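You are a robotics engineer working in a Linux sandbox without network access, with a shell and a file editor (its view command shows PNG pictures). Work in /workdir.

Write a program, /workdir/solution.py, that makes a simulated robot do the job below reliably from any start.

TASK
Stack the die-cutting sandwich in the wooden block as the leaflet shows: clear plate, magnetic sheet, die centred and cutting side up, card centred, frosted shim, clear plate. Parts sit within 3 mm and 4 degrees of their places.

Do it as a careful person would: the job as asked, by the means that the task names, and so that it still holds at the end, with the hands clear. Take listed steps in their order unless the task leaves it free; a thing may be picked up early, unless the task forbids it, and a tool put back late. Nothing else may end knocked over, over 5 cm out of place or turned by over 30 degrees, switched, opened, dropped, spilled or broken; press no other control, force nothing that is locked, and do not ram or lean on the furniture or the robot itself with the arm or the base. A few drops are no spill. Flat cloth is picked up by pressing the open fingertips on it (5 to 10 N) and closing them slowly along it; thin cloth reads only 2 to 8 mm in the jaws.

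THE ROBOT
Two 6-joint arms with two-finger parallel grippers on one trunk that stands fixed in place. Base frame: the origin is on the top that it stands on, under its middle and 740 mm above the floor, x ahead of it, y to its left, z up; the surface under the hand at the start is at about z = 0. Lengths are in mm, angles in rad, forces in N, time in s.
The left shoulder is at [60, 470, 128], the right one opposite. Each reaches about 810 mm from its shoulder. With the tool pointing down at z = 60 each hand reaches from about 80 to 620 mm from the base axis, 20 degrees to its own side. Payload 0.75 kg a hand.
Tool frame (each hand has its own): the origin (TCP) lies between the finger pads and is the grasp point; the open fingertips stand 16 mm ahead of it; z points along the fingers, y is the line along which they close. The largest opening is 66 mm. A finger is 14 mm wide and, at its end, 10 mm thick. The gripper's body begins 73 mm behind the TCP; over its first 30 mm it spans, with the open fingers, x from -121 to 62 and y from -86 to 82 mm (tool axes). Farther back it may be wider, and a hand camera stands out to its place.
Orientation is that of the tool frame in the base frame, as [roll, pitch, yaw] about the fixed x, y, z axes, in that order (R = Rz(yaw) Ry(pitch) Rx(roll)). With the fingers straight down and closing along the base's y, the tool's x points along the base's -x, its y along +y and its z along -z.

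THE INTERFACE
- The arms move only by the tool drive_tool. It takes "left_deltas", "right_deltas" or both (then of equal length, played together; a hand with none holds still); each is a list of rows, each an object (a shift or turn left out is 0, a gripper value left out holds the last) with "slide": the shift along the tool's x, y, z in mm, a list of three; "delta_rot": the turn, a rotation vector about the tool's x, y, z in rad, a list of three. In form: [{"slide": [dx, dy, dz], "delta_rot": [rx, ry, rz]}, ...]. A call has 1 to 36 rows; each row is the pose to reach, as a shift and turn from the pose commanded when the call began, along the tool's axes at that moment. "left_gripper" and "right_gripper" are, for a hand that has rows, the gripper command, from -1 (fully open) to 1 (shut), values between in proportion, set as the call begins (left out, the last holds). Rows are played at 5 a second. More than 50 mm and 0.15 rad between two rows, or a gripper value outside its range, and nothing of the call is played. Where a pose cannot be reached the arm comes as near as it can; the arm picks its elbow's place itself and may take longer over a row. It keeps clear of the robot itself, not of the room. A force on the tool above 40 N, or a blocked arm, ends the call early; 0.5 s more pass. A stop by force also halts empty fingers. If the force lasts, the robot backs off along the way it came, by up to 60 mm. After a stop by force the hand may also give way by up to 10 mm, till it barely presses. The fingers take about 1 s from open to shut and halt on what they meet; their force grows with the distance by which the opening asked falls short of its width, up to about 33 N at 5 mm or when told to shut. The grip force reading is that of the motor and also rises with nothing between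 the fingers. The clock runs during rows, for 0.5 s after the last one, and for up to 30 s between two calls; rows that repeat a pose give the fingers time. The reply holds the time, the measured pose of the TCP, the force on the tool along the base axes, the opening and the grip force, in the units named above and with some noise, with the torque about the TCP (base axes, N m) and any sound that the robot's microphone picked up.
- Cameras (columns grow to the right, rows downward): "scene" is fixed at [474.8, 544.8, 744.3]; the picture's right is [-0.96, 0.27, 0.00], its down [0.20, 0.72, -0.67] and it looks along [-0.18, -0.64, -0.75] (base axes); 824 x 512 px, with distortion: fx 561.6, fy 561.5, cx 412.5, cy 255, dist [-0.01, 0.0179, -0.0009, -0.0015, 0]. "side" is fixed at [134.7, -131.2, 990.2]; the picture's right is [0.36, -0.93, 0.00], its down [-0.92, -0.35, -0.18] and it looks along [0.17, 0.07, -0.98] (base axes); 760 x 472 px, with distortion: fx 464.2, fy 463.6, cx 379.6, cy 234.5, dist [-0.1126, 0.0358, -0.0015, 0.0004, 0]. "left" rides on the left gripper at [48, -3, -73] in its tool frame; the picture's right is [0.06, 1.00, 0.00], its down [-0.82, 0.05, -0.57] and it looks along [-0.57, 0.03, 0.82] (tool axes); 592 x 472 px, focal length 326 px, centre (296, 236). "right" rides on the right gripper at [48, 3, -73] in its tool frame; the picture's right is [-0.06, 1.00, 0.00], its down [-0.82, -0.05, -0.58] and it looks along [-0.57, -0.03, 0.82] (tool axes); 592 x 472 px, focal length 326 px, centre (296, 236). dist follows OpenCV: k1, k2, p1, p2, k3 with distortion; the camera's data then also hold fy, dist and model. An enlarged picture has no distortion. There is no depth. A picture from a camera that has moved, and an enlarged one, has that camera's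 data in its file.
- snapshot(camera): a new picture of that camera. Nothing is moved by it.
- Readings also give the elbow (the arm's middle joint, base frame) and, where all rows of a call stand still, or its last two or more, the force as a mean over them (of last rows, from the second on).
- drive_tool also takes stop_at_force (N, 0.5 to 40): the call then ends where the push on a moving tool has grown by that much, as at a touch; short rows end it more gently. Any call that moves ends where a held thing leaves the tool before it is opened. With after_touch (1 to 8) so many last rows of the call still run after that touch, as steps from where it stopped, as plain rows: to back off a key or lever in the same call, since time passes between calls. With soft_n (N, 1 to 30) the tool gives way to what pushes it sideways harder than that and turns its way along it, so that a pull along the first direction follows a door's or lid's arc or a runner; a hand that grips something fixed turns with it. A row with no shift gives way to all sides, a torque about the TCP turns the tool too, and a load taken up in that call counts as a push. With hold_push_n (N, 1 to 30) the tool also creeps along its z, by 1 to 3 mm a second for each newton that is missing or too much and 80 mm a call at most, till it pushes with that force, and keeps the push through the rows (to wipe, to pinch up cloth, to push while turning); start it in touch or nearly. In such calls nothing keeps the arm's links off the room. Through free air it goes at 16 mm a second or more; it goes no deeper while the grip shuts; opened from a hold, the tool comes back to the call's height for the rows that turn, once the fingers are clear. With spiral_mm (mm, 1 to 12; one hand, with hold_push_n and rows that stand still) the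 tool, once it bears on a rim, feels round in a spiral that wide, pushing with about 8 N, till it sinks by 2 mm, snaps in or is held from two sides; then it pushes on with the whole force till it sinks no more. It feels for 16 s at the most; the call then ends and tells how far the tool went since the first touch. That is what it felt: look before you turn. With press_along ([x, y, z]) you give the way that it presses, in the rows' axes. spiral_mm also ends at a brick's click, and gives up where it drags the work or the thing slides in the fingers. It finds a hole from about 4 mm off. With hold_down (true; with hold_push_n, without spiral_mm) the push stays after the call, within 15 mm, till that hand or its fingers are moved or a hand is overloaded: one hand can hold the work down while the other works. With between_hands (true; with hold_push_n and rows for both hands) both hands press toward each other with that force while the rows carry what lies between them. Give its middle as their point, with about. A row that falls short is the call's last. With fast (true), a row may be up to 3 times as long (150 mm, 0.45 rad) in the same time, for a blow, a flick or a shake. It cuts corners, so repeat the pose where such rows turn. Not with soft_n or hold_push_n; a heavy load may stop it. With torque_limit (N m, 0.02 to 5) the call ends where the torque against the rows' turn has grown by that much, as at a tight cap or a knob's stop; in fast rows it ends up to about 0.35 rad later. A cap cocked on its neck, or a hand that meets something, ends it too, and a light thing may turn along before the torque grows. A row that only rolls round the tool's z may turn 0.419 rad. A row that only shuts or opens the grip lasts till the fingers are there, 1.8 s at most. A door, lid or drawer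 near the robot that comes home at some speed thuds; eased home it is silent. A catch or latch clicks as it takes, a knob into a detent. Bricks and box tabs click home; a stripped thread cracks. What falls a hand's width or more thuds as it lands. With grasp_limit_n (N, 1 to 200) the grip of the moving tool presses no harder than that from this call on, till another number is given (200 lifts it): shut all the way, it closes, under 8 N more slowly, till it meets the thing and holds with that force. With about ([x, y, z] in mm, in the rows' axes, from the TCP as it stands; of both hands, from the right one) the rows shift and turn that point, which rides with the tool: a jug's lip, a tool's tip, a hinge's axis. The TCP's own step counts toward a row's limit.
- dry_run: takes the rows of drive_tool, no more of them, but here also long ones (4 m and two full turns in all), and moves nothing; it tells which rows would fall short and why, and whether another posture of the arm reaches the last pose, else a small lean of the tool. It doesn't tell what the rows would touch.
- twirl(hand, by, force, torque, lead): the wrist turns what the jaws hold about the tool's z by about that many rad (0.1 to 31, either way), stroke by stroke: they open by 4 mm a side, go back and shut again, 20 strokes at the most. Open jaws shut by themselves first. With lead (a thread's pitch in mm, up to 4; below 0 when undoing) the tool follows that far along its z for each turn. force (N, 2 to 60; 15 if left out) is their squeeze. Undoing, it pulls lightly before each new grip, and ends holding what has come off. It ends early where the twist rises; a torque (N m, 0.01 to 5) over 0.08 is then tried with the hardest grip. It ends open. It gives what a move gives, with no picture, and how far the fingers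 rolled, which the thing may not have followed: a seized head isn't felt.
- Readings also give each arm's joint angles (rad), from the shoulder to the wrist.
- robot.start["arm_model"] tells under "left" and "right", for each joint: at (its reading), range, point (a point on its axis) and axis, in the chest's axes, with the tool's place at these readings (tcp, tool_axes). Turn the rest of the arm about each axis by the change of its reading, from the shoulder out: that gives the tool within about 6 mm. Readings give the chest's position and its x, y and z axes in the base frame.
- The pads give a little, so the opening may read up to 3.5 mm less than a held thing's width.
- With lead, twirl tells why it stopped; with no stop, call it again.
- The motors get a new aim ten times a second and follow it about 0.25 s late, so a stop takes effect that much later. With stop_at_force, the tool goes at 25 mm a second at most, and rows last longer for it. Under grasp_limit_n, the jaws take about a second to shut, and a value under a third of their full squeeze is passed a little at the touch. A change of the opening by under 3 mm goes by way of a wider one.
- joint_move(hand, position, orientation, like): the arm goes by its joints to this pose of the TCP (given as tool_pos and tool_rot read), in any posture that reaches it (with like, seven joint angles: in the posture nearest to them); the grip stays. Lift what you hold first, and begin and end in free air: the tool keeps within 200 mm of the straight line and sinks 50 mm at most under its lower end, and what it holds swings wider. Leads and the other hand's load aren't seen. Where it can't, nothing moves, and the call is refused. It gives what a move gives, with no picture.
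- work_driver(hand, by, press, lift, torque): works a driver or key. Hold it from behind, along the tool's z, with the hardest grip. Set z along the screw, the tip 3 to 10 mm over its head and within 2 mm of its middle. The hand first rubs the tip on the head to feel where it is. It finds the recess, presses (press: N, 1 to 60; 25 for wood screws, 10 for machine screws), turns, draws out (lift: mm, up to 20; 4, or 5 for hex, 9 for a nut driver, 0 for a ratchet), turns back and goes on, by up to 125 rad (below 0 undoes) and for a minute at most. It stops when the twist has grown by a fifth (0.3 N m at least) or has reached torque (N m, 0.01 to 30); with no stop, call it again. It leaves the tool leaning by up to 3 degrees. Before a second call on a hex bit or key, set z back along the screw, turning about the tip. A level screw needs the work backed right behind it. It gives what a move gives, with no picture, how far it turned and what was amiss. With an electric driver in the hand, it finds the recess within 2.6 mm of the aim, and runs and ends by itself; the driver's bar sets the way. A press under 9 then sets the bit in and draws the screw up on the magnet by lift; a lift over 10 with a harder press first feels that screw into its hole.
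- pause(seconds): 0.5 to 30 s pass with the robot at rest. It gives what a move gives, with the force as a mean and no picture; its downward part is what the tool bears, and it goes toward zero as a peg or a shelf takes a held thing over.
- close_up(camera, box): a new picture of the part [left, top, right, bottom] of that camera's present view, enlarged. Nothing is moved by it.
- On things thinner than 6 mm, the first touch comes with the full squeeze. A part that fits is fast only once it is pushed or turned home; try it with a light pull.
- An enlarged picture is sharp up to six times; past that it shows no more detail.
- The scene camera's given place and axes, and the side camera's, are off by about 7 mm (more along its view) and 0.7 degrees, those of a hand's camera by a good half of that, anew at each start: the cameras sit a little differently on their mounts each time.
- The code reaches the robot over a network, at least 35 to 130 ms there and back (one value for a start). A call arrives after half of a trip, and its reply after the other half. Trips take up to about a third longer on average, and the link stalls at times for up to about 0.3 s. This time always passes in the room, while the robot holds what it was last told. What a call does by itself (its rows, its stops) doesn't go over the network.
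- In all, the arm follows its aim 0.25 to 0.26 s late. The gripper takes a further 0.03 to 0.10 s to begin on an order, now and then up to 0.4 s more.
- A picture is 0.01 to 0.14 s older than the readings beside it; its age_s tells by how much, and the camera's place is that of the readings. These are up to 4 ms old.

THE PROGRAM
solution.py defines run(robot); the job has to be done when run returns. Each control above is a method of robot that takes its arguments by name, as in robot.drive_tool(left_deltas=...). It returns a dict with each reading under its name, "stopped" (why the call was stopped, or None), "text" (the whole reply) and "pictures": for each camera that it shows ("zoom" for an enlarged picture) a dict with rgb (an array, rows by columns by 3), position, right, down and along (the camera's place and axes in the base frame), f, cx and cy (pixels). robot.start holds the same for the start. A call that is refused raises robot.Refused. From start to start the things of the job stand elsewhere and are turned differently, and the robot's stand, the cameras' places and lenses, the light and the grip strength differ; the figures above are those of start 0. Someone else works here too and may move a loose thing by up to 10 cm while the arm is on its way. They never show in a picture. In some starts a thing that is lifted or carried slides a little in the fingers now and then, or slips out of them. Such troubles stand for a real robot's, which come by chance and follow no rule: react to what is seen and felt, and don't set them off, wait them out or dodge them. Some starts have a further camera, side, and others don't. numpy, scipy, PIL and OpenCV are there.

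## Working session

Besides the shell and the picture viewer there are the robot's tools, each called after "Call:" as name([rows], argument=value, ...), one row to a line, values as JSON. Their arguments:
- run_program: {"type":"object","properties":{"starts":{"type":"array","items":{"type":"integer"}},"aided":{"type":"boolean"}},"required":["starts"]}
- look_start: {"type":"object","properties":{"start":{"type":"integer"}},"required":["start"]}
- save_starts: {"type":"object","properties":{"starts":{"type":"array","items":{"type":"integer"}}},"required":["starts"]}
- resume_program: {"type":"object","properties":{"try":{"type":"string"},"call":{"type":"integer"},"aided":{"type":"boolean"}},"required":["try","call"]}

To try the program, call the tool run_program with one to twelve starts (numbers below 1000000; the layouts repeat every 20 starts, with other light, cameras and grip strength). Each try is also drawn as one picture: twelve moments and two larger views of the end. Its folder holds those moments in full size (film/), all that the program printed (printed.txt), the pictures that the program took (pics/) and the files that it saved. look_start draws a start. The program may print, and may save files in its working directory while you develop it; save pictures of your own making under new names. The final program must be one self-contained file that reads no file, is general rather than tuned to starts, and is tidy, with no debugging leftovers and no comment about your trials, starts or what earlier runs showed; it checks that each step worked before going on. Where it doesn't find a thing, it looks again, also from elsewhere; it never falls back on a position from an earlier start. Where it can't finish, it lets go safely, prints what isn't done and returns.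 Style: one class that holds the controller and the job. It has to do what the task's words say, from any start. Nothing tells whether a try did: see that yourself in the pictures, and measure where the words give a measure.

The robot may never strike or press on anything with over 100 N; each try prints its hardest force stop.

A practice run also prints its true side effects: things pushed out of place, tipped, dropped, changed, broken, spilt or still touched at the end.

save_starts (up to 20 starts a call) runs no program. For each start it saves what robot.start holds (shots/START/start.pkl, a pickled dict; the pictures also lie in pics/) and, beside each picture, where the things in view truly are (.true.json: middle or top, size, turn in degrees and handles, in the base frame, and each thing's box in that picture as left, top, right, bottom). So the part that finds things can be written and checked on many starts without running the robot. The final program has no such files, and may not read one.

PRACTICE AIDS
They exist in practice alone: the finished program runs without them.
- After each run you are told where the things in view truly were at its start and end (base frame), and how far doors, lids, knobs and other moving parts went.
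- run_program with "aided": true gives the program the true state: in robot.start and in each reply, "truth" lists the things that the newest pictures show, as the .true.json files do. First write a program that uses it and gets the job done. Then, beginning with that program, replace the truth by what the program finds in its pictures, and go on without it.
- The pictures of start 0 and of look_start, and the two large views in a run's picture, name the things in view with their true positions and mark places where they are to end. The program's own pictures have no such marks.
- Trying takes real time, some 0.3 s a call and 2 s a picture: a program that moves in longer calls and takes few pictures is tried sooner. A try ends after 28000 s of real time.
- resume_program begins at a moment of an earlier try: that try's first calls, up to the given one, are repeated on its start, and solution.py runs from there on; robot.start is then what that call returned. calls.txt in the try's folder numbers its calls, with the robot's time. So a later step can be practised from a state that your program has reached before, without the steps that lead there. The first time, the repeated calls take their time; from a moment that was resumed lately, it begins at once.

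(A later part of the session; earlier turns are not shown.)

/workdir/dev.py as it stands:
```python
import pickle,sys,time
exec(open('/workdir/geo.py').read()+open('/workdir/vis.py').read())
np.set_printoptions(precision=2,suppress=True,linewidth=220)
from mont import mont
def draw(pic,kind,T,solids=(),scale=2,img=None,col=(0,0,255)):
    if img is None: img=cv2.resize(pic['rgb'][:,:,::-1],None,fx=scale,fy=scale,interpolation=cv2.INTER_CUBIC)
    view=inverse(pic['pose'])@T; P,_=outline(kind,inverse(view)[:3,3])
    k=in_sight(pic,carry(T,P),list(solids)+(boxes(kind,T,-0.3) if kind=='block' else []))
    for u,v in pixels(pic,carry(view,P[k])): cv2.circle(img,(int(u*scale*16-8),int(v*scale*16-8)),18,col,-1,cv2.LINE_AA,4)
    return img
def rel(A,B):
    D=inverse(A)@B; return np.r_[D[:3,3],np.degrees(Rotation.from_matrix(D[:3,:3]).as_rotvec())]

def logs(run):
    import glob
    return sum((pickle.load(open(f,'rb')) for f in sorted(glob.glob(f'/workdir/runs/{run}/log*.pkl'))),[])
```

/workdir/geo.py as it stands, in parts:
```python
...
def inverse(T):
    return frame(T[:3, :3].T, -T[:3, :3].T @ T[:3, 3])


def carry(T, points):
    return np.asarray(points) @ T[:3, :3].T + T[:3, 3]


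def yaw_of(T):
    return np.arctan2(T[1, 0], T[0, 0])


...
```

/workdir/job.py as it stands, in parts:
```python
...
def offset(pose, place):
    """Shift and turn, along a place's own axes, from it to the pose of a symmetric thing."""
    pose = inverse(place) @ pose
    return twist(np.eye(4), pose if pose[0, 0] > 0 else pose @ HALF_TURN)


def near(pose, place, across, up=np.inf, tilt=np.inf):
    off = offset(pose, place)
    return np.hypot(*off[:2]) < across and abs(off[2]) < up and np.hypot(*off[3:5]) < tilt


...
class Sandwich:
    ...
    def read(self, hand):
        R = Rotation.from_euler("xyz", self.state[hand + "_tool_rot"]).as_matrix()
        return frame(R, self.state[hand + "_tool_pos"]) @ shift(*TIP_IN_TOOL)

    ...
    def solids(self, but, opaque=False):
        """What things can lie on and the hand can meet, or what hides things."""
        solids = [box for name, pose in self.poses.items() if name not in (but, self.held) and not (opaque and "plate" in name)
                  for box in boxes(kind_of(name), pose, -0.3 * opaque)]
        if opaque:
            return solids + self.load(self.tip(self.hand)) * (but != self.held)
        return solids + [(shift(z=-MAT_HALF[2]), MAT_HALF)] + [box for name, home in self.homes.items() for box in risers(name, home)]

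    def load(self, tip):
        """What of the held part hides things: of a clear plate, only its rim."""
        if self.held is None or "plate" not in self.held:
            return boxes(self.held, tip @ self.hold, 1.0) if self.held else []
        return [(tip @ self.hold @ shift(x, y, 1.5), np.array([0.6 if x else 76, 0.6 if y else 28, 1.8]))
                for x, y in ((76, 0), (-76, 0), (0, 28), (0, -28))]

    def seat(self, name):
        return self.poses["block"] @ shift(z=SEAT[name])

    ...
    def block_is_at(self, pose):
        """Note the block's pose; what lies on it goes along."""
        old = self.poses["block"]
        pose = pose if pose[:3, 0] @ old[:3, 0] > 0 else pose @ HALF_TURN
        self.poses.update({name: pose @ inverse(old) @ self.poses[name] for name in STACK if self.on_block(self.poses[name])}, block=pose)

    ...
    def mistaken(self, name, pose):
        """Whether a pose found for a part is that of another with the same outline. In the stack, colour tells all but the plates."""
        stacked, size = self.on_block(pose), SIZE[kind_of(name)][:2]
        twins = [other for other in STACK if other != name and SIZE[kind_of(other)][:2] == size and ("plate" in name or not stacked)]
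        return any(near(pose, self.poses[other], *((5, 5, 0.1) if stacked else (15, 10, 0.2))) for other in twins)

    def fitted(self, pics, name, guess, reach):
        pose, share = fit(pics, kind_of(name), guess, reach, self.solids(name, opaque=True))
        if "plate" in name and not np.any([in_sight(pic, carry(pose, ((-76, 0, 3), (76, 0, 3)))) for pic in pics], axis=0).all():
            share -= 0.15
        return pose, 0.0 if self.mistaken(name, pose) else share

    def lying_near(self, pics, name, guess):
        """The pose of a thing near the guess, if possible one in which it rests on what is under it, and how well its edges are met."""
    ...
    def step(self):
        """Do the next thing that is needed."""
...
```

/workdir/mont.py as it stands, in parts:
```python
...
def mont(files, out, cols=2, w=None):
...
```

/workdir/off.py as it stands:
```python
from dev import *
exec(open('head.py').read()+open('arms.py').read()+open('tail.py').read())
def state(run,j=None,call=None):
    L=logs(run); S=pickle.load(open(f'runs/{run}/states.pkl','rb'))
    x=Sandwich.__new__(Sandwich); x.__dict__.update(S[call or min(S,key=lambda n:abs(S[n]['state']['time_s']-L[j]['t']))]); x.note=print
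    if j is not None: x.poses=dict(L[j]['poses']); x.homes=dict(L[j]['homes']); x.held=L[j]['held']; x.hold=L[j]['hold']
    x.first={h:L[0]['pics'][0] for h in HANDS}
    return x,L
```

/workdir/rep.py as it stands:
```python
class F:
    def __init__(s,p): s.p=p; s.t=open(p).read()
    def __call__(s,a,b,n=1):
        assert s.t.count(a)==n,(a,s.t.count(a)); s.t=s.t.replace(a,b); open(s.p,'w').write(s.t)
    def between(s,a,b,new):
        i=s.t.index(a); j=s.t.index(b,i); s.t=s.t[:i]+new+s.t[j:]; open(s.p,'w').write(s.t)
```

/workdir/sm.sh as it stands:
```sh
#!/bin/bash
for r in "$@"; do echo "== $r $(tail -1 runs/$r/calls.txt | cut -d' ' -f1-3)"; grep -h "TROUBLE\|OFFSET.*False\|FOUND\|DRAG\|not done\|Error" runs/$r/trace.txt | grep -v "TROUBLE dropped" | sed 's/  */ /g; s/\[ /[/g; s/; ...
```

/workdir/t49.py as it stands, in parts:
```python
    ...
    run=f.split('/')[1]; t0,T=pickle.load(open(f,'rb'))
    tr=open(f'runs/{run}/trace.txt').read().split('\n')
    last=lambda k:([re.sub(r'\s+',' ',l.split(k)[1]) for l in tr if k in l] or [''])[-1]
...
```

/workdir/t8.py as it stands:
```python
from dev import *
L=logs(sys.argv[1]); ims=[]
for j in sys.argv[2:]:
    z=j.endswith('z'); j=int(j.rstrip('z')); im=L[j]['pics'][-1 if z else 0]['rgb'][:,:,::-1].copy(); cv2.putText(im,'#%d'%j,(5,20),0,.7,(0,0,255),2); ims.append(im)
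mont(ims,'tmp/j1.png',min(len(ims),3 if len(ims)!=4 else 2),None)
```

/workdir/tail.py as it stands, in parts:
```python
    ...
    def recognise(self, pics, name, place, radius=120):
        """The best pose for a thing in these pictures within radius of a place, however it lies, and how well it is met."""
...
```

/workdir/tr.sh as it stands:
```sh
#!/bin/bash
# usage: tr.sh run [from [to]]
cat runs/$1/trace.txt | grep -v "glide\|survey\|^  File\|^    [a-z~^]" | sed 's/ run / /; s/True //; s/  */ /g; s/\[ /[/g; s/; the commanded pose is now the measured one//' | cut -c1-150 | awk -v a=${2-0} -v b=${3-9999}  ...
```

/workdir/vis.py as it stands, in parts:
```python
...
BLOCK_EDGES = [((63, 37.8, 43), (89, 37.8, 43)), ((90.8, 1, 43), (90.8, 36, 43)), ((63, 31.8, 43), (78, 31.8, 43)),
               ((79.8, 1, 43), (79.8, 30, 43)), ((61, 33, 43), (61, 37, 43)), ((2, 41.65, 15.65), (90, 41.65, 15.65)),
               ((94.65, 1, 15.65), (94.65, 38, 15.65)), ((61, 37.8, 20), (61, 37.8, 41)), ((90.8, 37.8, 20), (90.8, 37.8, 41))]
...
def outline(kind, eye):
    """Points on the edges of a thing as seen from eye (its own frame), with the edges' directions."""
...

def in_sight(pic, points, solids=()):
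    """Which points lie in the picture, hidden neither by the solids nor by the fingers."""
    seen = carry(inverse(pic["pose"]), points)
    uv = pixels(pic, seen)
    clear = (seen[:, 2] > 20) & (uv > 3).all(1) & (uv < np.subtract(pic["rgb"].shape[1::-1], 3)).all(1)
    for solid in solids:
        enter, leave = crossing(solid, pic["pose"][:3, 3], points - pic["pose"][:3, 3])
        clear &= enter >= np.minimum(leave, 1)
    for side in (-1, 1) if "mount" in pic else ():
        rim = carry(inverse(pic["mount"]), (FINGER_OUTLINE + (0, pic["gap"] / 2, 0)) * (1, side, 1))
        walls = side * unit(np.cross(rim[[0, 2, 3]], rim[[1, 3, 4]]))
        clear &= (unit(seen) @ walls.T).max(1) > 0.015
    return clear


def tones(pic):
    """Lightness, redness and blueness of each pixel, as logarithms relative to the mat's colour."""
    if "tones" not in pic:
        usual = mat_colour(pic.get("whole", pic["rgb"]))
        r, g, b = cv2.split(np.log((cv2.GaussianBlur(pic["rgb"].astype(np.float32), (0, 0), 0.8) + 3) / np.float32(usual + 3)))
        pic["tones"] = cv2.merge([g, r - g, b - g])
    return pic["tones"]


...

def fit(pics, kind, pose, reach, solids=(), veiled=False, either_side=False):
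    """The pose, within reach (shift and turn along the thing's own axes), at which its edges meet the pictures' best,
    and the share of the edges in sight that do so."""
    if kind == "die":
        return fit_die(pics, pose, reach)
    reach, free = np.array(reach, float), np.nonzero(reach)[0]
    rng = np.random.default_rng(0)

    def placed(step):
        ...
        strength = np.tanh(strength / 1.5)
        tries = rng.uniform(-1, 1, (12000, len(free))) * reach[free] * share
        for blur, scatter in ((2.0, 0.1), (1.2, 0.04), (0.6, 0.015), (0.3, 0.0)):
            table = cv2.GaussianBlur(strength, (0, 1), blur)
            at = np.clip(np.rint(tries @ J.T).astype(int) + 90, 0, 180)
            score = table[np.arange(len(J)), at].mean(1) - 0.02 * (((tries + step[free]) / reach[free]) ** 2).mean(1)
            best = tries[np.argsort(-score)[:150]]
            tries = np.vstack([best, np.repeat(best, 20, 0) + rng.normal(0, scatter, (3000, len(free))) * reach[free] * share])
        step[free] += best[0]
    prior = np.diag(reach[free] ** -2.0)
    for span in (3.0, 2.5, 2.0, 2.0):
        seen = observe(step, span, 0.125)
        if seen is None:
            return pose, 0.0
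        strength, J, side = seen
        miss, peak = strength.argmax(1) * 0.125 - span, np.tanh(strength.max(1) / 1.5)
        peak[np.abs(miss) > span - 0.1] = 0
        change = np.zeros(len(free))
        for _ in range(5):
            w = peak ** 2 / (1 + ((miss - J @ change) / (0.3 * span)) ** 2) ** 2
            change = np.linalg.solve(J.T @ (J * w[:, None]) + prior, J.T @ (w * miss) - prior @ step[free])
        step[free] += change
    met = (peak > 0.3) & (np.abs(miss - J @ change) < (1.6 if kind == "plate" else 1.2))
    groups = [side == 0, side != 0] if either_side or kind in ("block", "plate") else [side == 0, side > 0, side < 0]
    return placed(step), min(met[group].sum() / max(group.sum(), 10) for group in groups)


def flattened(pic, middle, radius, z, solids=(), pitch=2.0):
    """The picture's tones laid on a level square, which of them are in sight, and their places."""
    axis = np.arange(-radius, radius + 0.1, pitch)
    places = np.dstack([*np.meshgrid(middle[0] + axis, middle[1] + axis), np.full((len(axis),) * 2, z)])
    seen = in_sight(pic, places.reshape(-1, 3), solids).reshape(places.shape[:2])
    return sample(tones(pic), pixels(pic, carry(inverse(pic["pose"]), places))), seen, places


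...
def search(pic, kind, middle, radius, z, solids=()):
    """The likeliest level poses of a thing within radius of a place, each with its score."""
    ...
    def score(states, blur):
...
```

```bash
cd /workdir; N=30 ./sm.sh $(ls runs | grep ^051); ./tr.sh 051_start520 420 1800 | grep -v "align\|>>\|options\|look\|jaws\|held\|rise\|plan\|guide\|settle" | cut -c1-110 | head -90
```

```text
== 051_start520 386 1801.5 s
drop magnet 0.4762809205030796
302 FOUND magnet #13-20 [-2, -122, 10] 38 19 TRUE ([-2, -122, 10], 38, 18)
STOP 5 (right hand): the held thing left the tool
424 FOUND magnet #24-26 [0, -125, 9] 38 14 TRUE ([0, -126, 9], 38, 17)
1359 FOUND lower plate #27-66 [-76, 254, 12] -90 0 TRUE ([-74, 210, 10], -90, 0)
1535 FOUND magnet #79-81 [0, -125, 8] 38 16 TRUE ([0, -125, 9], 38, 17)
STOP 9 (right hand): the held thing left the tool
STOP 2 (right hand): the held thing left the tool
1615 FOUND magnet #84-85 [15, -139, 5] 40 9 TRUE ([15, -138, 5], 40, 9)
STOP 5 (right hand): the held thing left the tool
1708 FOUND magnet #89-90 [15, -142, 3] 43 2 TRUE ([15, -142, 4], 43, 2)
== 051_start526 474 1091.0 s
drop magnet 0.5107041953438252
208 FOUND magnet #16-18 [-2, -113, 10] 82 16 TRUE ([-2, -113, 10], 82, 16)
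TROUBLE the magnet slipped out
325 FOUND magnet #23-24 [29, -208, 6] 89 12 TRUE ([29, -208, 7], -90, 13)
STOP 5 (right hand): the held thing left the tool
412 FOUND magnet #27-28 [10, -207, 5] 90 8 TRUE ([10, -207, 5], -90, 8)
STOP 6 (right hand): the held thing left the tool
494 FOUND magnet #31-32 [6, -207, 0] -90 0 TRUE ([6, -207, 1], -90, 0)
STOP 3 (right hand): the held thing left the tool
drop upper plate 0.37184481651626133
854 FOUND upper plate #70-71 [-66, 134, 26] 84 18 TRUE ([-66, 134, 26], 84, 19)
STOP 3 (left hand): the held thing left the tool
937 FOUND upper plate #75-76 [-67, 125, 28] 81 20 TRUE ([-67, 126, 28], 81, 21)
STOP 3 (left hand): the held thing left the tool
not done: []
424 FOUND magnet #24-26 [0, -125, 9] 38 14 TRUE ([0, -126, 9], 38, 17)
449 recognise lower plate [-66.96 -18.21 26. ] [0. 0. -13.37] 0.0
449 seek lower plate 1 [49.83 -41.45 39.37] [7.34 24.22 -7.59] 0.56
478 seek lower plate 2 [92.89 -14.83 17.13] [13.42 -1.11 77.08] 0.45
526 seek lower plate 1 [-27.48 -129.85 25.49] [26.06 4.96 42.49] 0.49
558 seek lower plate 2 [-0.53 -125.18 11.92] [27.49 12.77 36.74] 0.38
607 seek lower plate 1 [-74.75 -210.09 8. ] [0. 0. 89.97] 0.0
607 seek lower plate 1 [-74.75 -210.09 8. ] [0. 0. 89.97] 0.0
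644 anchor left [-3.35 10.27] [0 0 0]
654 anchor right [3.54 -10.27] [0 0 0]
672 seek lower plate 1 [-74.79 176.56 8.02] [8.88 5.33 -88.13] 0.59
701 seek lower plate 2 [-75.8 173.54 11. ] [0. 0. -89.98] 0.33
751 seek lower plate 1 [55.03 249.48 9. ] [0. 0. 89.93] 0.46
777 seek lower plate 2 [55.07 249.63 9. ] [0. 0. -89.97] 0.5
823 seek lower plate 1 [-75.89 246.74 11. ] [0. 0. -89.95] 0.65
854 seek lower plate 2 [-74.56 248.46 6.91] [1.7 1.61 -89.36] 0.49
902 seek lower plate 1 [-11.57 -97.68 30.64] [25.14 1.21 51.24] 0.18
902 seek lower plate 1 [-11.57 -97.68 30.64] [25.14 1.21 51.24] 0.18
939 seek lower plate 1 [-8.95 -126.96 32.16] [37.34 1.08 44.44] 0.49
966 seek lower plate 2 [-2.19 -124.35 24.3 ] [32.74 -1.32 42.83] 0.26
1015 seek lower plate 1 [77.35 -83.4 10.93] [-9.07 -9.48 80.27] 0.5
1042 seek lower plate 2 [81.07 -90.07 9.05] [7.65 -2.07 82.22] 0.24
1061 seek lower plate 1 [-11.87 -114.45 26.18] [24.99 4.57 41.7 ] 0.63
1088 seek lower plate 2 [-1.5 -124.39 20.84] [32.41 3.66 41.58] 0.24
1106 seek lower plate 1 [78.2 -84.54 11.59] [1.77 3.48 83.09] 0.32
1128 seek lower plate 2 [77.24 -90.64 9.58] [8.18 -1.98 82.54] 0.3
1156 seek lower plate 1 [53.51 169.19 9. ] [0. 0. 89.97] 0.38
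1180 seek lower plate 2 [55.14 171.08 7.1 ] [-0.97 0.98 -89.95] 0.17
1195 seek lower plate 1 [43.84 -58.62 34.23] [22.65 19.76 17.77] 0.44
1221 seek lower plate 2 [75.94 -87.71 6.23] [13.79 1.27 77.63] 0.38
1257 seek lower plate 1 [-76.44 249.39 11. ] [0. 0. 89.91] 0.68
1278 seek lower plate 2 [-74.4 247.82 6.72] [1.9 2. -89.36] 0.51
1316 seek lower plate 1 [55.55 225.64 5.64] [0.59 0.91 89.98] 0.86
1340 seek lower plate 2 [27.44 210.02 3.24] [-7.47 -7.72 89.73] 0.33
1359 FOUND lower plate #27-66 [-76, 254, 12] -90 0 TRUE ([-74, 210, 10], -90, 0)
1383 hover lower plate [-76.04 256.14 11. ] 0.36
1394 shut lower plate 55.0 [0. -0.41 -7.39] 11.0
1401 slid? [-9.53 0.5 -4.42 1.21 -1.55 0.8 ] 0.27 0.16
1407 slid? [3.41 0.41 -3.36 0.55 0.04 1.4 ] 0.07 0.09
1416 slid? [0.34 -1. -6.53 -1.24 -3.01 -0.55] 0.54 0.56
1421 gate lower plate [0.23 0.02 -5.86] [0.37 0.06 0.83]
1424 slid? [5.55 0.13 0.73 0.15 -5.17 1.98] 0.18 0.23
1432 slid? [9.16 0.31 0.97 0.03 -4.85 1.98] 0.13 0.16
1442 slid? [-2.7 -1.49 -5.58 -4.25 0.61 -0.17] 0.92 0.57
1453 gate lower plate [2.66 1.26 -0.74] [4.48 -1.24 0.09]
1456 slid? [-0.52 1.63 6.01 -0.43 -5.78 1.74] 0.4 0.3
1460 slid? [2.01 1.36 5.94 1.98 -5.2 1.71] 0.18 0.15
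1467 slid? [-0.23 -1.08 -6.45 -0.16 -0.19 -0.57] 0.83 0.43
1470 gate lower plate [0.81 -1.3 2.93] [-0.31 0.21 0.26]
1477 recognise lower plate [-66.55 -18.95 26. ] [0. 0. -13.46] 0.91
1477 OFFSET lower plate [0.46 -0.56 0. 0. 0. -0.06] True
1490 recognise magnet [0.92 -125.61 8.27] [14.06 3.72 37.91] 0.08
1490 seek magnet 1 [0.69 -125.39 7.82] [17.21 6.14 37.86] 0.76
1516 seek magnet 2 [0.6 -125.4 7.84] [16.56 5.88 37.87] 0.56
1535 FOUND magnet #79-81 [0, -125, 8] 38 16 TRUE ([0, -125, 9], 38, 17)
1569 hover magnet [0.88 -125. 7.8 ] 0.81
1580 shut magnet 52.3 [1.11 0.17 0.7 ] 0
1591 recognise magnet [12.54 -140.56 5.65] [9.26 2.09 40.21] 0.45
1591 seek magnet 1 [15.06 -138.71 3.41] [8.81 3.11 40.27] 0.8
1615 seek magnet 2 [14.83 -138.54 4.03] [8.34 3.3 40.22] 0.8
1615 FOUND magnet #84-85 [15, -139, 5] 40 9 TRUE ([15, -138, 5], 40, 9)
1640 recognise lower plate [-66.24 -19.26 26. ] [0. 0. -13.81] 0.89
1640 OFFSET lower plate [0.72 -0.81 0. 0. 0. -0.33] True
1659 hover magnet [15.41 -138.14 4.01] 0.86
1671 shut magnet 54.3 [1.05 0.07 0.95] 0
1685 recognise magnet [15.14 -141.91 4.84] [10.13 2.02 42.99] 0.63
1685 seek magnet 1 [15.09 -141.61 2.73] [0.48 -2.06 42.82] 0.84
1708 seek magnet 2 [15.09 -141.65 2.72] [0.85 -1.94 42.81] 0.72
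1708 FOUND magnet #89-90 [15, -142, 3] 43 2 TRUE ([15, -142, 4], 43, 2)
1730 recognise lower plate [-66.37 -19.05 26. ] [0. 0. -13.64] 0.92
1730 OFFSET lower plate [0.66 -0.76 0. 0. 0. -0.18] True
1743 hover magnet [15.4 -141.2 2.73] 0.64
1753 shut magnet 55.2 [-1.33 -0.06 -1.12] 2.32
1773 recognise magnet [54.53 -212.17 8. ] [0. 0. -89.91] 0.94
1780 hover magnet [54.52 -212.4 8. ] 0.68
1791 shut magnet 55.2 [1.12 0.01 -7.24] 8.0
```

```bash
cd /workdir && ./tr.sh 051_start520 85 130 | grep "look\|recognise\|OFFSET"; ./tr.sh 051_start520 420 480 | grep -v ">>"; cat > t50.py <<'E'
from off import *
x,L=state('051_start520',27); l=L[27]; x.tip=lambda h:l['tip']
for n,p in x.poses.items(): print(n,p[:3,3],np.degrees(yaw_of(p)))
p=l['pics'][0]
print(fit([p],'plate',x.seat('lower plate'),(12,12,0,0,0,.12),x.solids('lower plate',True)), x.mistaken('lower plate',x.seat('lower plate')))
ims=[draw(p,'plate',x.seat('lower plate'),x.solids('lower plate',True),scale=1.5),draw(L[9]['pics'][0],'plate',x.seat('lower plate'),(),scale=1.5)]
mont(ims,'tmp/j1.png',2,None)
E
python t50.py
```

```text
86 look #6 c27 place carry_over [1.06 -0.77 -1.85] [-2.45 -0.93 1.44] tip [-68.18 -21.49 58.82] gap 55.1
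91 look #7 c31 place sight_in [0.7 -0.96 -1.89] [-2.41 -0.86 1.52] tip [-66.74 -18.3 45.82] gap 55.1
101 look #8 c40 place sight_in [0.98 -0.75 -2.17] [-2.43 -0.83 1.58] tip [-68.33 -17.49 27.14] gap 55.1
113 look #9 c48 locate view [1.71 -0.92 -1.8 ] [-2.31 -1.23 1.23] tip [-125.08 -9.02 94.12] gap 65.6
113 recognise lower plate [-65.96 -18.53 26. ] [0. 0. -13.42] 1.0
113 OFFSET lower plate [0.94 -0.16 0. 0. 0. 0.09] True
121 look #10 c50 locate view [-0.77 0.26 0.05] [-2.21 0.89 1.6 ] tip [47.86 -248.91 78.4 ] gap 65.6
121 recognise magnet [55.12 -209.87 8. ] [0. 0. -89.86] 0.9
124 look #11 c52 pick hover [-0.48 0. -0.22] [-2.37 0.71 1.56] tip [51.25 -214.11 61.01] gap 65.6
130 look #12 c55 advance pick [-0.68 0.16 -0.47] [-2.26 0.69 1.77] tip [54.61 -209.82 19.52] gap 65.6
424 look #26 c111 seek view [0.65 -0.63 -0.82] [-2.49 0.32 1.49] tip [-0.17 -165.12 96.3 ] gap 66.0
424 options ([0, -125, 8, 17], 0.55) ([0, -125, 8, 14], 0.61) ([-42, -159, 8, 16], 0.17) ([-10, -131, 18, 28], -0.01) ([-9, -132, 8, 16], -0.09)
424 FOUND magnet #24-26 [0, -125, 9] 38 14 TRUE ([0, -126, 9], 38, 17)
424 plan magnet 10.18 right [0.58 -1.71 -6.25] [4.84 -14.31] 180.0 12 0.51
424 plan magnet 8.16 right [0.58 -1.71 -6.25] [4.84 -14.31] 180.0 12 0.51
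449 look #27 c113 locate view [1.95 -0.75 -2.29] [-2.37 -1.26 1.31] tip [-123.14 -8.17 94.72] gap 66.0
449 recognise lower plate [-66.96 -18.21 26. ] [0. 0. -13.37] 0.0
449 options ([50, -41, 39, 25], 0.56) ([58, -42, 34, 25], 0.52) ([-70, -16, 32, 7], -0.1) ([-69, -16, 34, 7], 0.43) ([35, -39, 43, 23], 0.4)
449 seek lower plate 1 [49.83 -41.45 39.37] [7.34 24.22 -7.59] 0.56
478 look #28 c115 seek view [0.4 0.21 -1.31] [-2.41 -0.54 1.13] tip [5.43 -36.71 102.49] gap 66.0
478 options ([50, -41, 38, 26], 0.34) ([59, -42, 33, 26], 0.23) ([40, -42, 39, 23], 0.18) ([93, -15, 17, 12], 0.45)
478 seek lower plate 2 [92.89 -14.83 17.13] [13.42 -1.11 77.08] 0.45
lower plate [-65.78 -18.57  26.  ] -13.419476412793493
upper plate [-74. 210.   8.] 89.99999999999999
magnet [   0.12 -125.12    8.49] 38.05716140127773
die [75. 59.  8.] 89.99999999999999
card [ 76. -46.   8.] 89.99999999999999
shim [ 56. 210.   8.] 89.99999999999999
block [-66.92 -18.18   0.  ] -13.560519204179638
(array([[  0.97,   0.23,   0.  , -65.92],
       [ -0.23,   0.97,   0.  , -18.47],
       [  0.  ,   0.  ,   1.  ,  26.  ],
       [  0.  ,   0.  ,   0.  ,   1.  ]]), np.float64(0.9791666666666666)) False
```

View /workdir/tmp/j1.png

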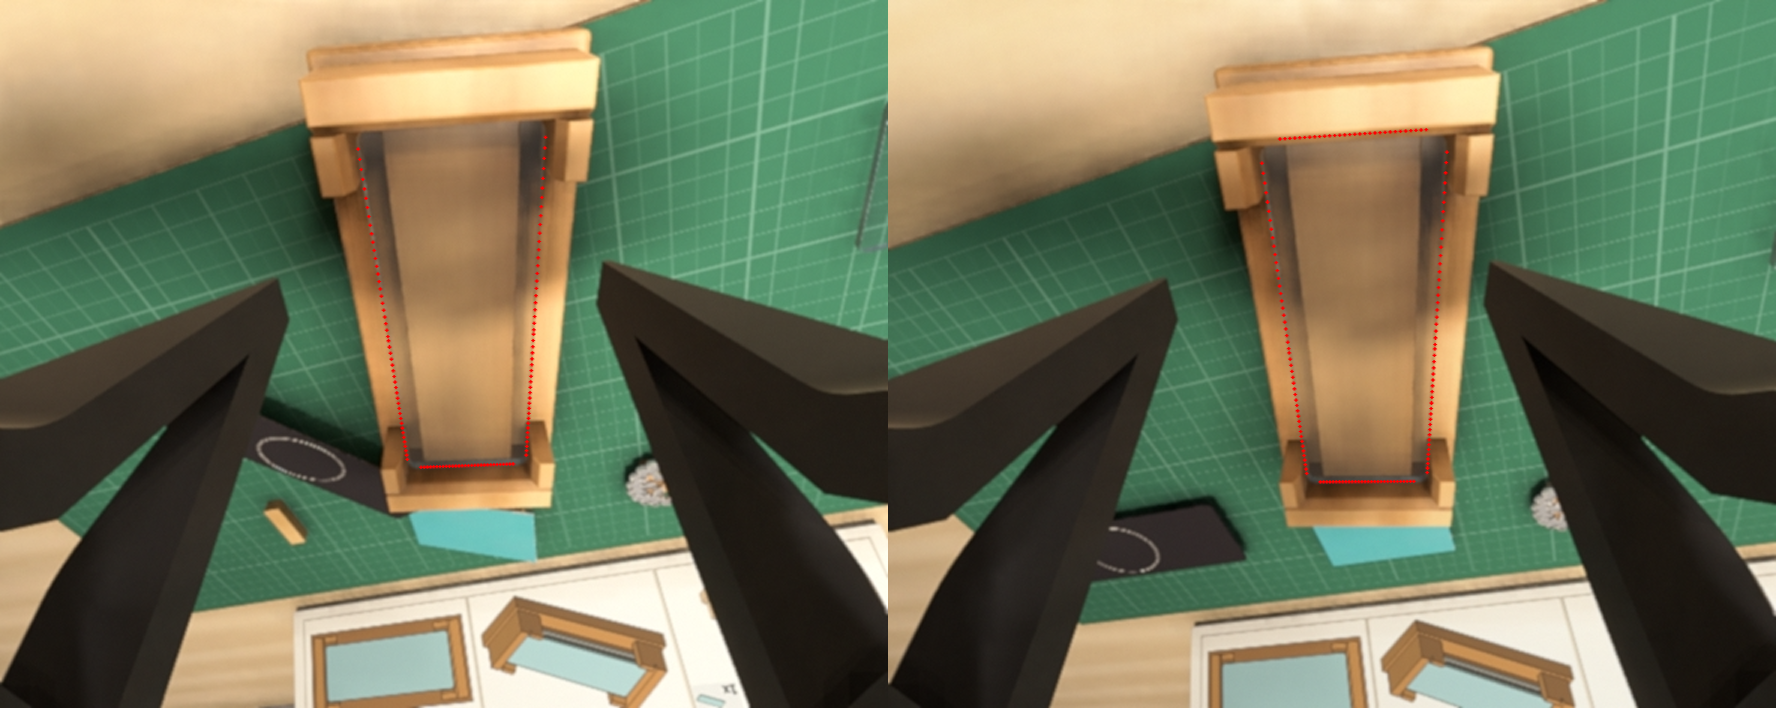

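```bash
cd /workdir && cat > t50.py <<'E'
from off import *
x,L=state('051_start520',27); l=L[27]; x.tip=lambda h:l['tip']
pics=l['pics']
pose,share=x.fitted(pics[:1],"block",x.poses["block"],(4,4,0,0,0,0.03)); print(pose[:3,3],share)
x.block_is_at(pose)
name='lower plate'; place=x.seat(name)
print(x.lying_near(pics[:1],name,place))
print(x.fitted(pics[:1],name,place,(12,12,0,0,0,.12)))
p=pics[0]
print(fit([p],'plate',place,(12,12,0,0,0,.12),x.solids(name,True)))
P,_=outline('plate',(inverse(place)@p['pose'])[:3,3])
for s in x.solids(name,True): print(s[0][:3,3],s[1],in_sight(p,carry(place,P),[s]).sum())
print(x.held)
E
python t50.py
```

```text
[-66.93 -18.08   0.  ] 0.9095744680851063
(array([[  0.97,   0.23,   0.  , -66.96],
       [ -0.23,   0.97,   0.  , -18.21],
       [  0.  ,   0.  ,   1.  ,  26.  ],
       [  0.  ,   0.  ,   0.  ,   1.  ]]), np.float64(0.0))
(array([[  0.97,   0.23,   0.  , -66.96],
       [ -0.23,   0.97,   0.  , -18.21],
       [  0.  ,   0.  ,   1.  ,  26.  ],
       [  0.  ,   0.  ,   0.  ,   1.  ]]), np.float64(0.0))
(array([[  0.97,   0.23,   0.  , -66.96],
       [ -0.23,   0.97,   0.  , -18.21],
       [  0.  ,   0.  ,   1.  ,  26.  ],
       [  0.  ,   0.  ,   0.  ,   1.  ]]), np.float64(0.0))
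[   0.19 -125.22    8.97] [75.7 27.7  0.2] 156
[75. 59.  9.] [20.7 20.7  0.7] 156
[ 76.  -46.    8.5] [37.7 25.7  0.2] 156
[ 56.  210.    8.5] [75.7 27.7  0.2] 156
[-141.7   -34.37   29.5 ] [ 7.6  4.2 13.2] 156
[-66.93 -18.08  21.  ] [75.7 20.7  4.7] 156
[ -7.71 -66.55  29.5 ] [ 7.6  4.2 13.2] 156
[-66.93 -18.08   8.  ] [94.7 41.7  7.7] 156
[-148.42    1.48   29.5 ] [ 6.7 37.5 13.2] 126
[ 7.84 -1.79 29.5 ] [ 7.6  4.2 13.2] 156
[-126.15   30.38   29.5 ] [ 7.6  4.2 13.2] 156
[ 14.55 -37.65  29.5 ] [ 6.7 37.5 13.2] 156
None
```

```bash
cd /workdir && cat > t50.py <<'E'
from off import *
src=open('vis.py').read()
i=src.index('def fit(pics'); j=src.index('def flattened')
exec(src[i:j].replace("        step[free] += best[0]\n","        step[free] += best[0]; print('coarse',step,score.max())\n").replace("        step[free] += change\n","        step[free] += change; print('fine',step,(side==0).sum(),miss[side==0][::4],peak[side==0][::4])\n"))
x,L=state('051_start520',27); l=L[27]; x.tip=lambda h:l['tip']
pics=l['pics']; name='lower plate'
print(fit(pics[:1],'plate',x.seat(name),(12,12,0,0,0,.12),x.solids(name,True))[1])
pose,share=x.fitted(pics[:1],"block",x.poses["block"],(4,4,0,0,0,0.03)); print(pose[:3,3],share)
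x.block_is_at(pose)
place=x.seat(name)
print(fit(pics[:1],'plate',place,(12,12,0,0,0,.12),x.solids(name,True))[1])
print(fit(pics[:1],'plate',place,(2,2,0,0,0,.02),x.solids(name,True))[1])
E
python t50.py | cut -c1-200
```

```text
coarse [ 0.34 -0.27  0.    0.    0.   -0.  ] 0.9176094180935359
coarse [ 1.81  0.02  0.    0.    0.   -0.  ] 0.9163253181134932
fine [-0.   -0.03  0.    0.    0.    0.  ] 0 [] []
fine [ 1.1  -0.03  0.    0.    0.    0.  ] 30 [1.25 1.   0.75 0.88 1.12 1.38 0.75 1.  ] [1. 1. 1. 1. 1. 1. 1. 1.]
fine [ 1.06 -0.03  0.    0.    0.    0.  ] 14 [ 0.25  0.   -0.38  0.25] [1. 1. 1. 1.]
fine [ 1.04 -0.05  0.    0.    0.    0.  ] 23 [ 0.25  0.   -0.25  0.25 -0.25  0.  ] [1. 1. 1. 1. 1. 1.]
0.9791666666666666
[-66.93 -18.08   0.  ] 0.9095744680851063
coarse [ 0.62 -0.22  0.    0.    0.   -0.  ] 0.9176102713786031
coarse [ 1.29  0.07  0.    0.    0.   -0.  ] 0.9167669990313546
fine [-0.   -0.12  0.    0.    0.    0.  ] 0 [] []
fine [ 1.14 -0.13  0.    0.    0.    0.  ] 30 [1.25 1.   0.75 1.25 1.12 1.38 0.75 1.12] [1. 1. 1. 1. 1. 1. 1. 1.]
fine [ 1.27 -0.14  0.    0.    0.    0.  ] 4 [0.25] [1.]
fine [ 0.   -0.13  0.    0.    0.    0.  ] 0 [] []
0.0
coarse [ 0.5  -0.28  0.    0.    0.   -0.  ] 0.9144499535375519
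coarse [0.07 0.01 0.   0.   0.   0.  ] 0.9164144830561289
fine [ 1.15 -0.14  0.    0.    0.    0.  ] 30 [1.25 1.   0.62 1.25 1.12 1.38 0.75 1.  ] [1. 1. 1. 1. 1. 1. 1. 1.]
fine [ 0.92 -0.14  0.    0.    0.    0.  ] 1 [0.25] [1.]
fine [ 1.14 -0.14  0.    0.    0.    0.  ] 30 [ 0.5   0.12 -0.12  0.38  0.25  0.5   0.    0.25] [1. 1. 1. 1. 1. 1. 1. 1.]
fine [ 1.13 -0.14  0.    0.    0.    0.  ] 2 [0.25] [1.]
0.2
```

```bash
cd /workdir && cat t26.py; cat > t51.py <<'E'
from off import *
import glob
src=open('vis.py').read()
old=in_sight
exec(src[src.index('def in_sight'):src.index('def tones')].replace("clear &= enter >= np.minimum(leave, 1)","clear &= (enter >= leave) | (leave > 1)").replace('def in_sight','def new_sight'))
n=0;ch=0
for run in sorted(sum((glob.glob('runs/%s*/states.pkl'%g) for g in sys.argv[1:]),[])):
    run=run.split('/')[1]; L=logs(run); S=pickle.load(open(f'runs/{run}/states.pkl','rb'))
    tr=open(f'runs/{run}/trace.txt').read().split('\n')
    for i,line in enumerate(tr):
        if 'locate view' not in line: continue
        j=int(line.split('#')[1].split()[0]); nx=[k for k in tr[i+1:i+3] if ' recognise ' in k]
        if not nx: continue
        name=nx[0].split('recognise ')[1].split(' [')[0]
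        if name in('block','die','upper plate'): continue
        l=L[j]; x=Sandwich.__new__(Sandwich); x.poses=dict(l['poses']); x.homes=l['homes']; x.held=None; x.hand='left'; x.tip=lambda h:l['tip']
        if not near(x.poses[name],x.seat(name),15): continue
        r=[]
        for f in (old,new_sight):
            in_sight=f; x.poses=dict(l['poses'])
            pose,share=x.fitted(l['pics'][:1],"block",x.poses["block"],(4,4,0,0,0,0.03))
            if share>.55: x.block_is_at(pose)
            p,s=x.lying_near(l['pics'][:1],name,x.seat(name)); r.append((share,s,offset(p,x.seat(name))[:2]))
        n+=1
        if abs(r[0][1]-r[1][1])>.05 or r[1][1]<.75 or abs(r[0][0]-r[1][0])>.03: print(run,j,name,*['%.2f %.2f %s |'%a for a in r],flush=True)
print(n)
E
time python t51.py 047 049 050 051
```

```text
import pickle,sys
_,T=pickle.load(open('/workdir/runs/%s/truth.pkl'%sys.argv[1],'rb')); S=pickle.load(open('/workdir/runs/%s/states.pkl'%sys.argv[1],'rb'))
for n,call,t,things,lg,rg in T:
    if int(sys.argv[2])<=n<=int(sys.argv[3]) and n in S:
        s=S[n]['state']; h=S[n]['hand']
        print(n,t,s[h+'_tool_pos'],s[h+'_force'],s[h+'_finger_gap'],*[(th['name'].split()[-1][:3],*[int(c) for c in th['centre'][:2]],[int(z) for z in th['foot_top_z']],int(th['yaw']),th['tilt']) for th in things if th['name'].split()[-1] in sys.argv[4:]])
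047_start411 41 magnet 0.89 0.62 [-0.05  0.14] | 0.89 0.62 [-0.05  0.14] |
049_start404 36 card 0.78 0.14 [-1.17  1.44] | 0.78 0.14 [-1.17  1.44] |
049_start501 33 card 0.81 0.64 [-1.27  1.23] | 0.81 0.64 [-1.27  1.23] |
049_start513 36 card 0.86 0.73 [-0.28  0.51] | 0.86 0.73 [-0.28  0.51] |
050_start525 19 magnet 0.68 0.19 [ 6.28 -5.35] | 0.68 0.19 [ 6.28 -5.35] |
050_start525 45 card 0.77 0.64 [-0.18  0.32] | 0.77 0.64 [-0.18  0.32] |
051_start520 27 lower plate 0.91 0.00 [ 0.   -0.13] | 0.91 0.00 [ 0.   -0.13] |
136
real	3m29.743s
user	5m55.853s
sys	0m14.008s
```

```bash
cd /workdir && sed -i 's/in_sight=f; /import dev,off; dev.in_sight=off.in_sight=f; /' t51.py && time python t51.py 049 051; python t8.py 049_start404 36 37;cp tmp/j1.png tmp/j2.png
```

```text
049_start404 10 lower plate 0.79 0.92 [0.72 0.73] | 0.76 0.93 [0.72 0.68] |
049_start404 36 card 0.78 0.14 [-1.17  1.44] | 0.82 0.14 [-1.12  1.39] |
049_start501 12 lower plate 0.83 0.96 [0.02 0.81] | 0.72 0.96 [0.03 0.81] |
049_start501 19 magnet 0.83 0.92 [0.08 0.52] | 0.71 0.92 [0.12 0.5 ] |
049_start501 33 card 0.81 0.64 [-1.27  1.23] | 0.74 0.64 [-1.26  1.26] |
049_start501 41 shim 0.85 1.00 [ 0.19 -0.12] | 0.74 1.00 [ 0.22 -0.13] |
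049_start504 9 lower plate 0.79 0.98 [-0.47  0.54] | 0.66 0.98 [-0.46  0.5 ] |
049_start504 16 magnet 0.84 0.98 [-0.92  0.01] | 0.73 0.98 [-0.9  -0.06] |
049_start504 32 card 0.84 0.82 [-1.66  0.16] | 0.72 0.82 [-1.64  0.1 ] |
049_start507 9 lower plate 0.86 0.96 [-0.11  0.55] | 0.78 0.96 [-0.1   0.54] |
049_start507 19 magnet 0.90 0.96 [-0.17  0.17] | 0.81 0.96 [-0.19  0.17] |
049_start507 33 card 0.90 1.00 [0.54 0.29] | 0.83 1.00 [0.55 0.27] |
049_start507 43 shim 0.91 1.00 [0.77 0.04] | 0.75 1.00 [0.76 0.01] |
049_start508 9 lower plate 0.96 0.98 [-0.27 -0.11] | 0.81 0.98 [-0.27 -0.13] |
049_start508 16 magnet 0.94 0.98 [-0.38  0.19] | 0.82 0.98 [-0.36  0.21] |
049_start508 32 card 0.86 1.00 [1.23 0.79] | 0.77 1.00 [1.22 0.8 ] |
049_start508 39 shim 0.84 0.85 [0.51 0.01] | 0.77 0.73 [0.52 0.02] |
049_start509 9 lower plate 0.79 0.98 [0.51 0.09] | 0.73 0.98 [0.53 0.07] |
049_start509 16 magnet 0.84 0.96 [-0.23  0.4 ] | 0.74 0.96 [-0.23  0.4 ] |
049_start509 31 magnet 0.73 0.85 [-0.33  0.04] | 0.63 0.85 [-0.34  0.02] |
049_start509 38 card 0.69 0.77 [-0.42  0.39] | 0.64 0.77 [-0.42  0.42] |
049_start509 48 shim 0.73 1.00 [0.42 0.57] | 0.52 1.00 [0.25 0.57] |
049_start513 22 magnet 0.86 0.94 [ 0.33 -0.17] | 0.77 0.94 [ 0.27 -0.19] |
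049_start513 36 card 0.86 0.73 [-0.28  0.51] | 0.73 0.73 [-0.28  0.52] |
049_start513 49 shim 0.80 1.00 [ 0.57 -0.13] | 0.67 1.00 [ 0.57 -0.13] |
049_start519 9 lower plate 0.76 0.94 [-0.45 -0.29] | 0.65 0.94 [-0.39 -0.3 ] |
049_start519 16 magnet 0.73 0.98 [-0.41 -0.6 ] | 0.63 0.98 [-0.36 -0.62] |
049_start519 29 magnet 0.92 1.00 [-0.71  0.51] | 0.81 1.00 [-0.72  0.48] |
049_start519 35 magnet 0.91 1.00 [-0.8   0.13] | 0.79 1.00 [-0.78  0.11] |
049_start519 42 card 0.92 1.00 [-0.76  0.4 ] | 0.79 1.00 [-0.76  0.37] |
049_start519 52 shim 0.92 1.00 [ 0.32 -0.29] | 0.81 1.00 [ 0.33 -0.32] |
051_start520 9 lower plate 0.91 1.00 [ 0.94 -0.16] | 0.81 0.99 [ 1.2  -0.19] |
051_start520 21 lower plate 0.91 0.96 [ 1.2 -0.1] | 0.79 0.96 [ 1.22 -0.2 ] |
051_start520 27 lower plate 0.91 0.00 [ 0.   -0.13] | 0.81 0.98 [ 1.18 -0.17] |
051_start520 78 lower plate 0.84 0.91 [ 0.46 -0.56] | 0.75 0.92 [ 0.47 -0.55] |
051_start520 86 lower plate 0.90 0.89 [ 0.72 -0.81] | 0.79 0.91 [ 0.72 -0.85] |
051_start520 91 lower plate 0.85 0.92 [ 0.66 -0.76] | 0.73 0.92 [ 0.67 -0.79] |
051_start526 12 lower plate 0.90 0.97 [-0.44  0.05] | 0.77 0.97 [-0.42  0.03] |
051_start526 19 lower plate 0.95 0.98 [-0.4   0.04] | 0.85 0.98 [-0.38  0.01] |
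051_start526 42 magnet 0.92 0.92 [-0.28  0.33] | 0.79 0.92 [-0.26  0.33] |
051_start526 56 card 0.92 1.00 [-0.82  0.83] | 0.78 1.00 [-0.8   0.83] |
051_start526 66 shim 0.94 1.00 [0.28 0.47] | 0.79 1.00 [0.29 0.44] |
051_start526 72 shim 0.90 1.00 [0.29 0.52] | 0.76 1.00 [0.3  0.51] |
051_start526 77 shim 0.93 1.00 [0.3  0.47] | 0.78 1.00 [0.3  0.46] |
48
real	1m34.900s
user	2m24.717s
sys	0m12.798s
```

View /workdir/tmp/j2.png

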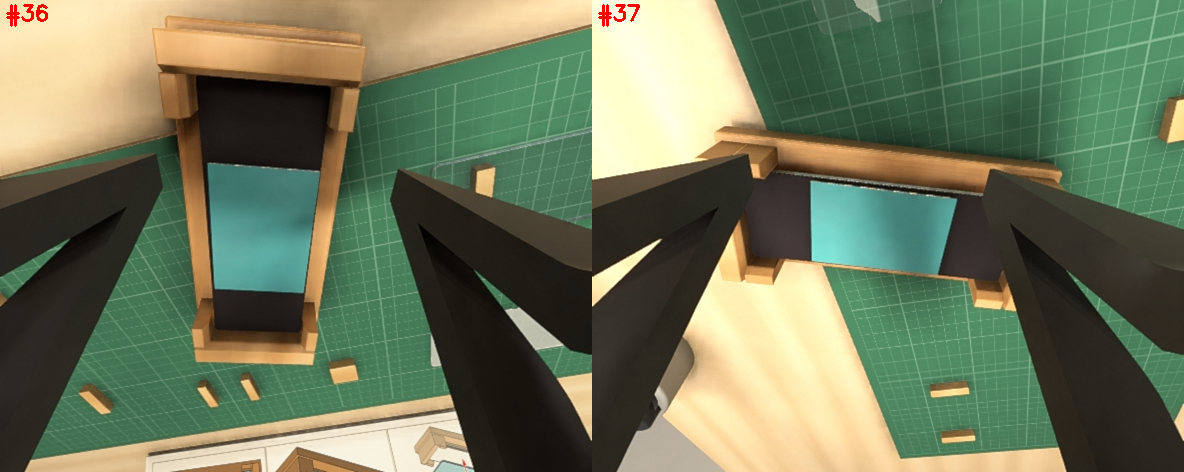

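```bash
cd /workdir && python - <<'E'
from rep import F
r=F('vis.py')
r('''               ((79.8, 1, 43), (79.8, 30, 43)), ((61, 33, 43), (61, 37, 43)), ((2, 41.65, 15.65), (90, 41.65, 15.65)),
               ((94.65, 1, 15.65), (94.65, 38, 15.65)), ((61, 37.8, 20), (61, 37.8, 41)), ((90.8, 37.8, 20), (90.8, 37.8, 41))]''','''               ((79.8, 1, 43), (79.8, 30, 43)), ((61, 33, 43), (61, 37, 43)), ((61, 37.8, 20), (61, 37.8, 41)),
               ((90.8, 37.8, 20), (90.8, 37.8, 41))]''')
r('''        lines = [(a, b, 4.0 if b[0] - a[0] > 50 else 2.0) for a, b in BLOCK_EDGES]''','''        lines = [(a, b, 2.0) for a, b in BLOCK_EDGES]''')
E
time python t51.py 049 051
```

```text
049_start404 36 card 0.78 0.14 [-1.17  1.44] | 0.78 0.14 [-1.17  1.44] |
049_start501 33 card 0.81 0.64 [-1.27  1.23] | 0.81 0.64 [-1.27  1.23] |
049_start513 36 card 0.86 0.73 [-0.28  0.51] | 0.86 0.73 [-0.28  0.51] |
051_start520 27 lower plate 0.91 0.00 [ 0.   -0.13] | 0.91 0.98 [ 1.17 -0.13] |
48
real	1m1.349s
user	1m51.822s
sys	0m2.709s
```

```bash
cd /workdir && python - <<'E'
from rep import F
r=F('vis.py')
r("clear &= enter >= np.minimum(leave, 1)","clear &= (enter >= leave) | (leave > 1)")
r=F('tail.py')
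r('''        return any(near(pose, self.poses[other], *((5, 5, 0.1) if stacked else (15, 10, 0.2))) for other in twins)
''','''        limits = (5, 5, 5, 0.1, 0.1, 0.2) if stacked else (90, 12, 10, 0.2, 0.2, 0.2)
        return any((np.abs(offset(pose, self.poses[other])) < limits).all() for other in twins)
''')
E
cat > t52.py <<'E'
# replay the last two pictures of logged searches, old rule against new
from off import *
import glob,re,dev,off
new=in_sight
src=open('vis_v7.py').read()
exec(src[src.index('def in_sight'):src.index('def tones')].replace('def in_sight','def old'))
for run in sorted(sum((glob.glob('runs/%s*/states.pkl'%g) for g in sys.argv[1:]),[])):
    run=run.split('/')[1]; L=None
    for line in open(f'runs/{run}/trace.txt'):
        m=re.search(r'FOUND (\D+) #(\d+)-(\d+) .* TRUE \((\[.*?\])',line)
        if not m or m[1]=='block' or int(m[3])-int(m[2])>5: continue
        L=L or logs(run); name=m[1]; j=int(m[2]); l=L[j]; true=np.array(eval(m[4])); out=[]
        for f in (old,new):
            dev.in_sight=off.in_sight=f
            x=Sandwich.__new__(Sandwich); x.poses=dict(l['poses']); x.homes=l['homes']; x.held=None; x.hand='left'; x.tip=lambda h:l['tip']
            p,s=x.recognise(l['pics'][:1],name,x.poses[name])
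            out.append('%.2f (%.0f)'%(s,np.linalg.norm(carry(p,(0,0,1))-true)))
        print(run,j,name,*out,flush=True)
E
time timeout 570 python t52.py 050 047_start416 046_start305
```

```text
046_start305 3 lower plate 0.68 (1) 0.67 (1)
046_start305 7 lower plate 0.80 (1) 0.80 (1)
046_start305 30 magnet 0.71 (2) 0.73 (2)
046_start305 33 magnet 0.80 (1) 0.80 (1)
046_start305 48 die 1.16 (1) 1.16 (1)
046_start305 51 die 1.16 (1) 1.16 (1)
046_start305 97 card 0.64 (1) 0.64 (1)
046_start305 102 shim 1.00 (1) 1.00 (1)
046_start305 104 card 0.64 (1) 0.64 (1)
046_start305 106 magnet 0.59 (26) 0.53 (26)
046_start305 109 shim 1.00 (1) 1.00 (1)
046_start305 124 upper plate 0.94 (1) 0.94 (1)
046_start305 126 shim 0.74 (37) 0.65 (37)
046_start305 128 upper plate 0.89 (1) 0.89 (2)
046_start305 132 upper plate 0.91 (1) 0.90 (1)
046_start305 134 shim 0.88 (0) 0.86 (0)
046_start305 136 upper plate 0.92 (1) 0.92 (1)
050_start521 6 lower plate 0.87 (3) 0.87 (3)
050_start521 35 die 1.04 (1) 1.04 (1)
real	9m30.033s
user	10m5.224s
sys	1m37.740s
```

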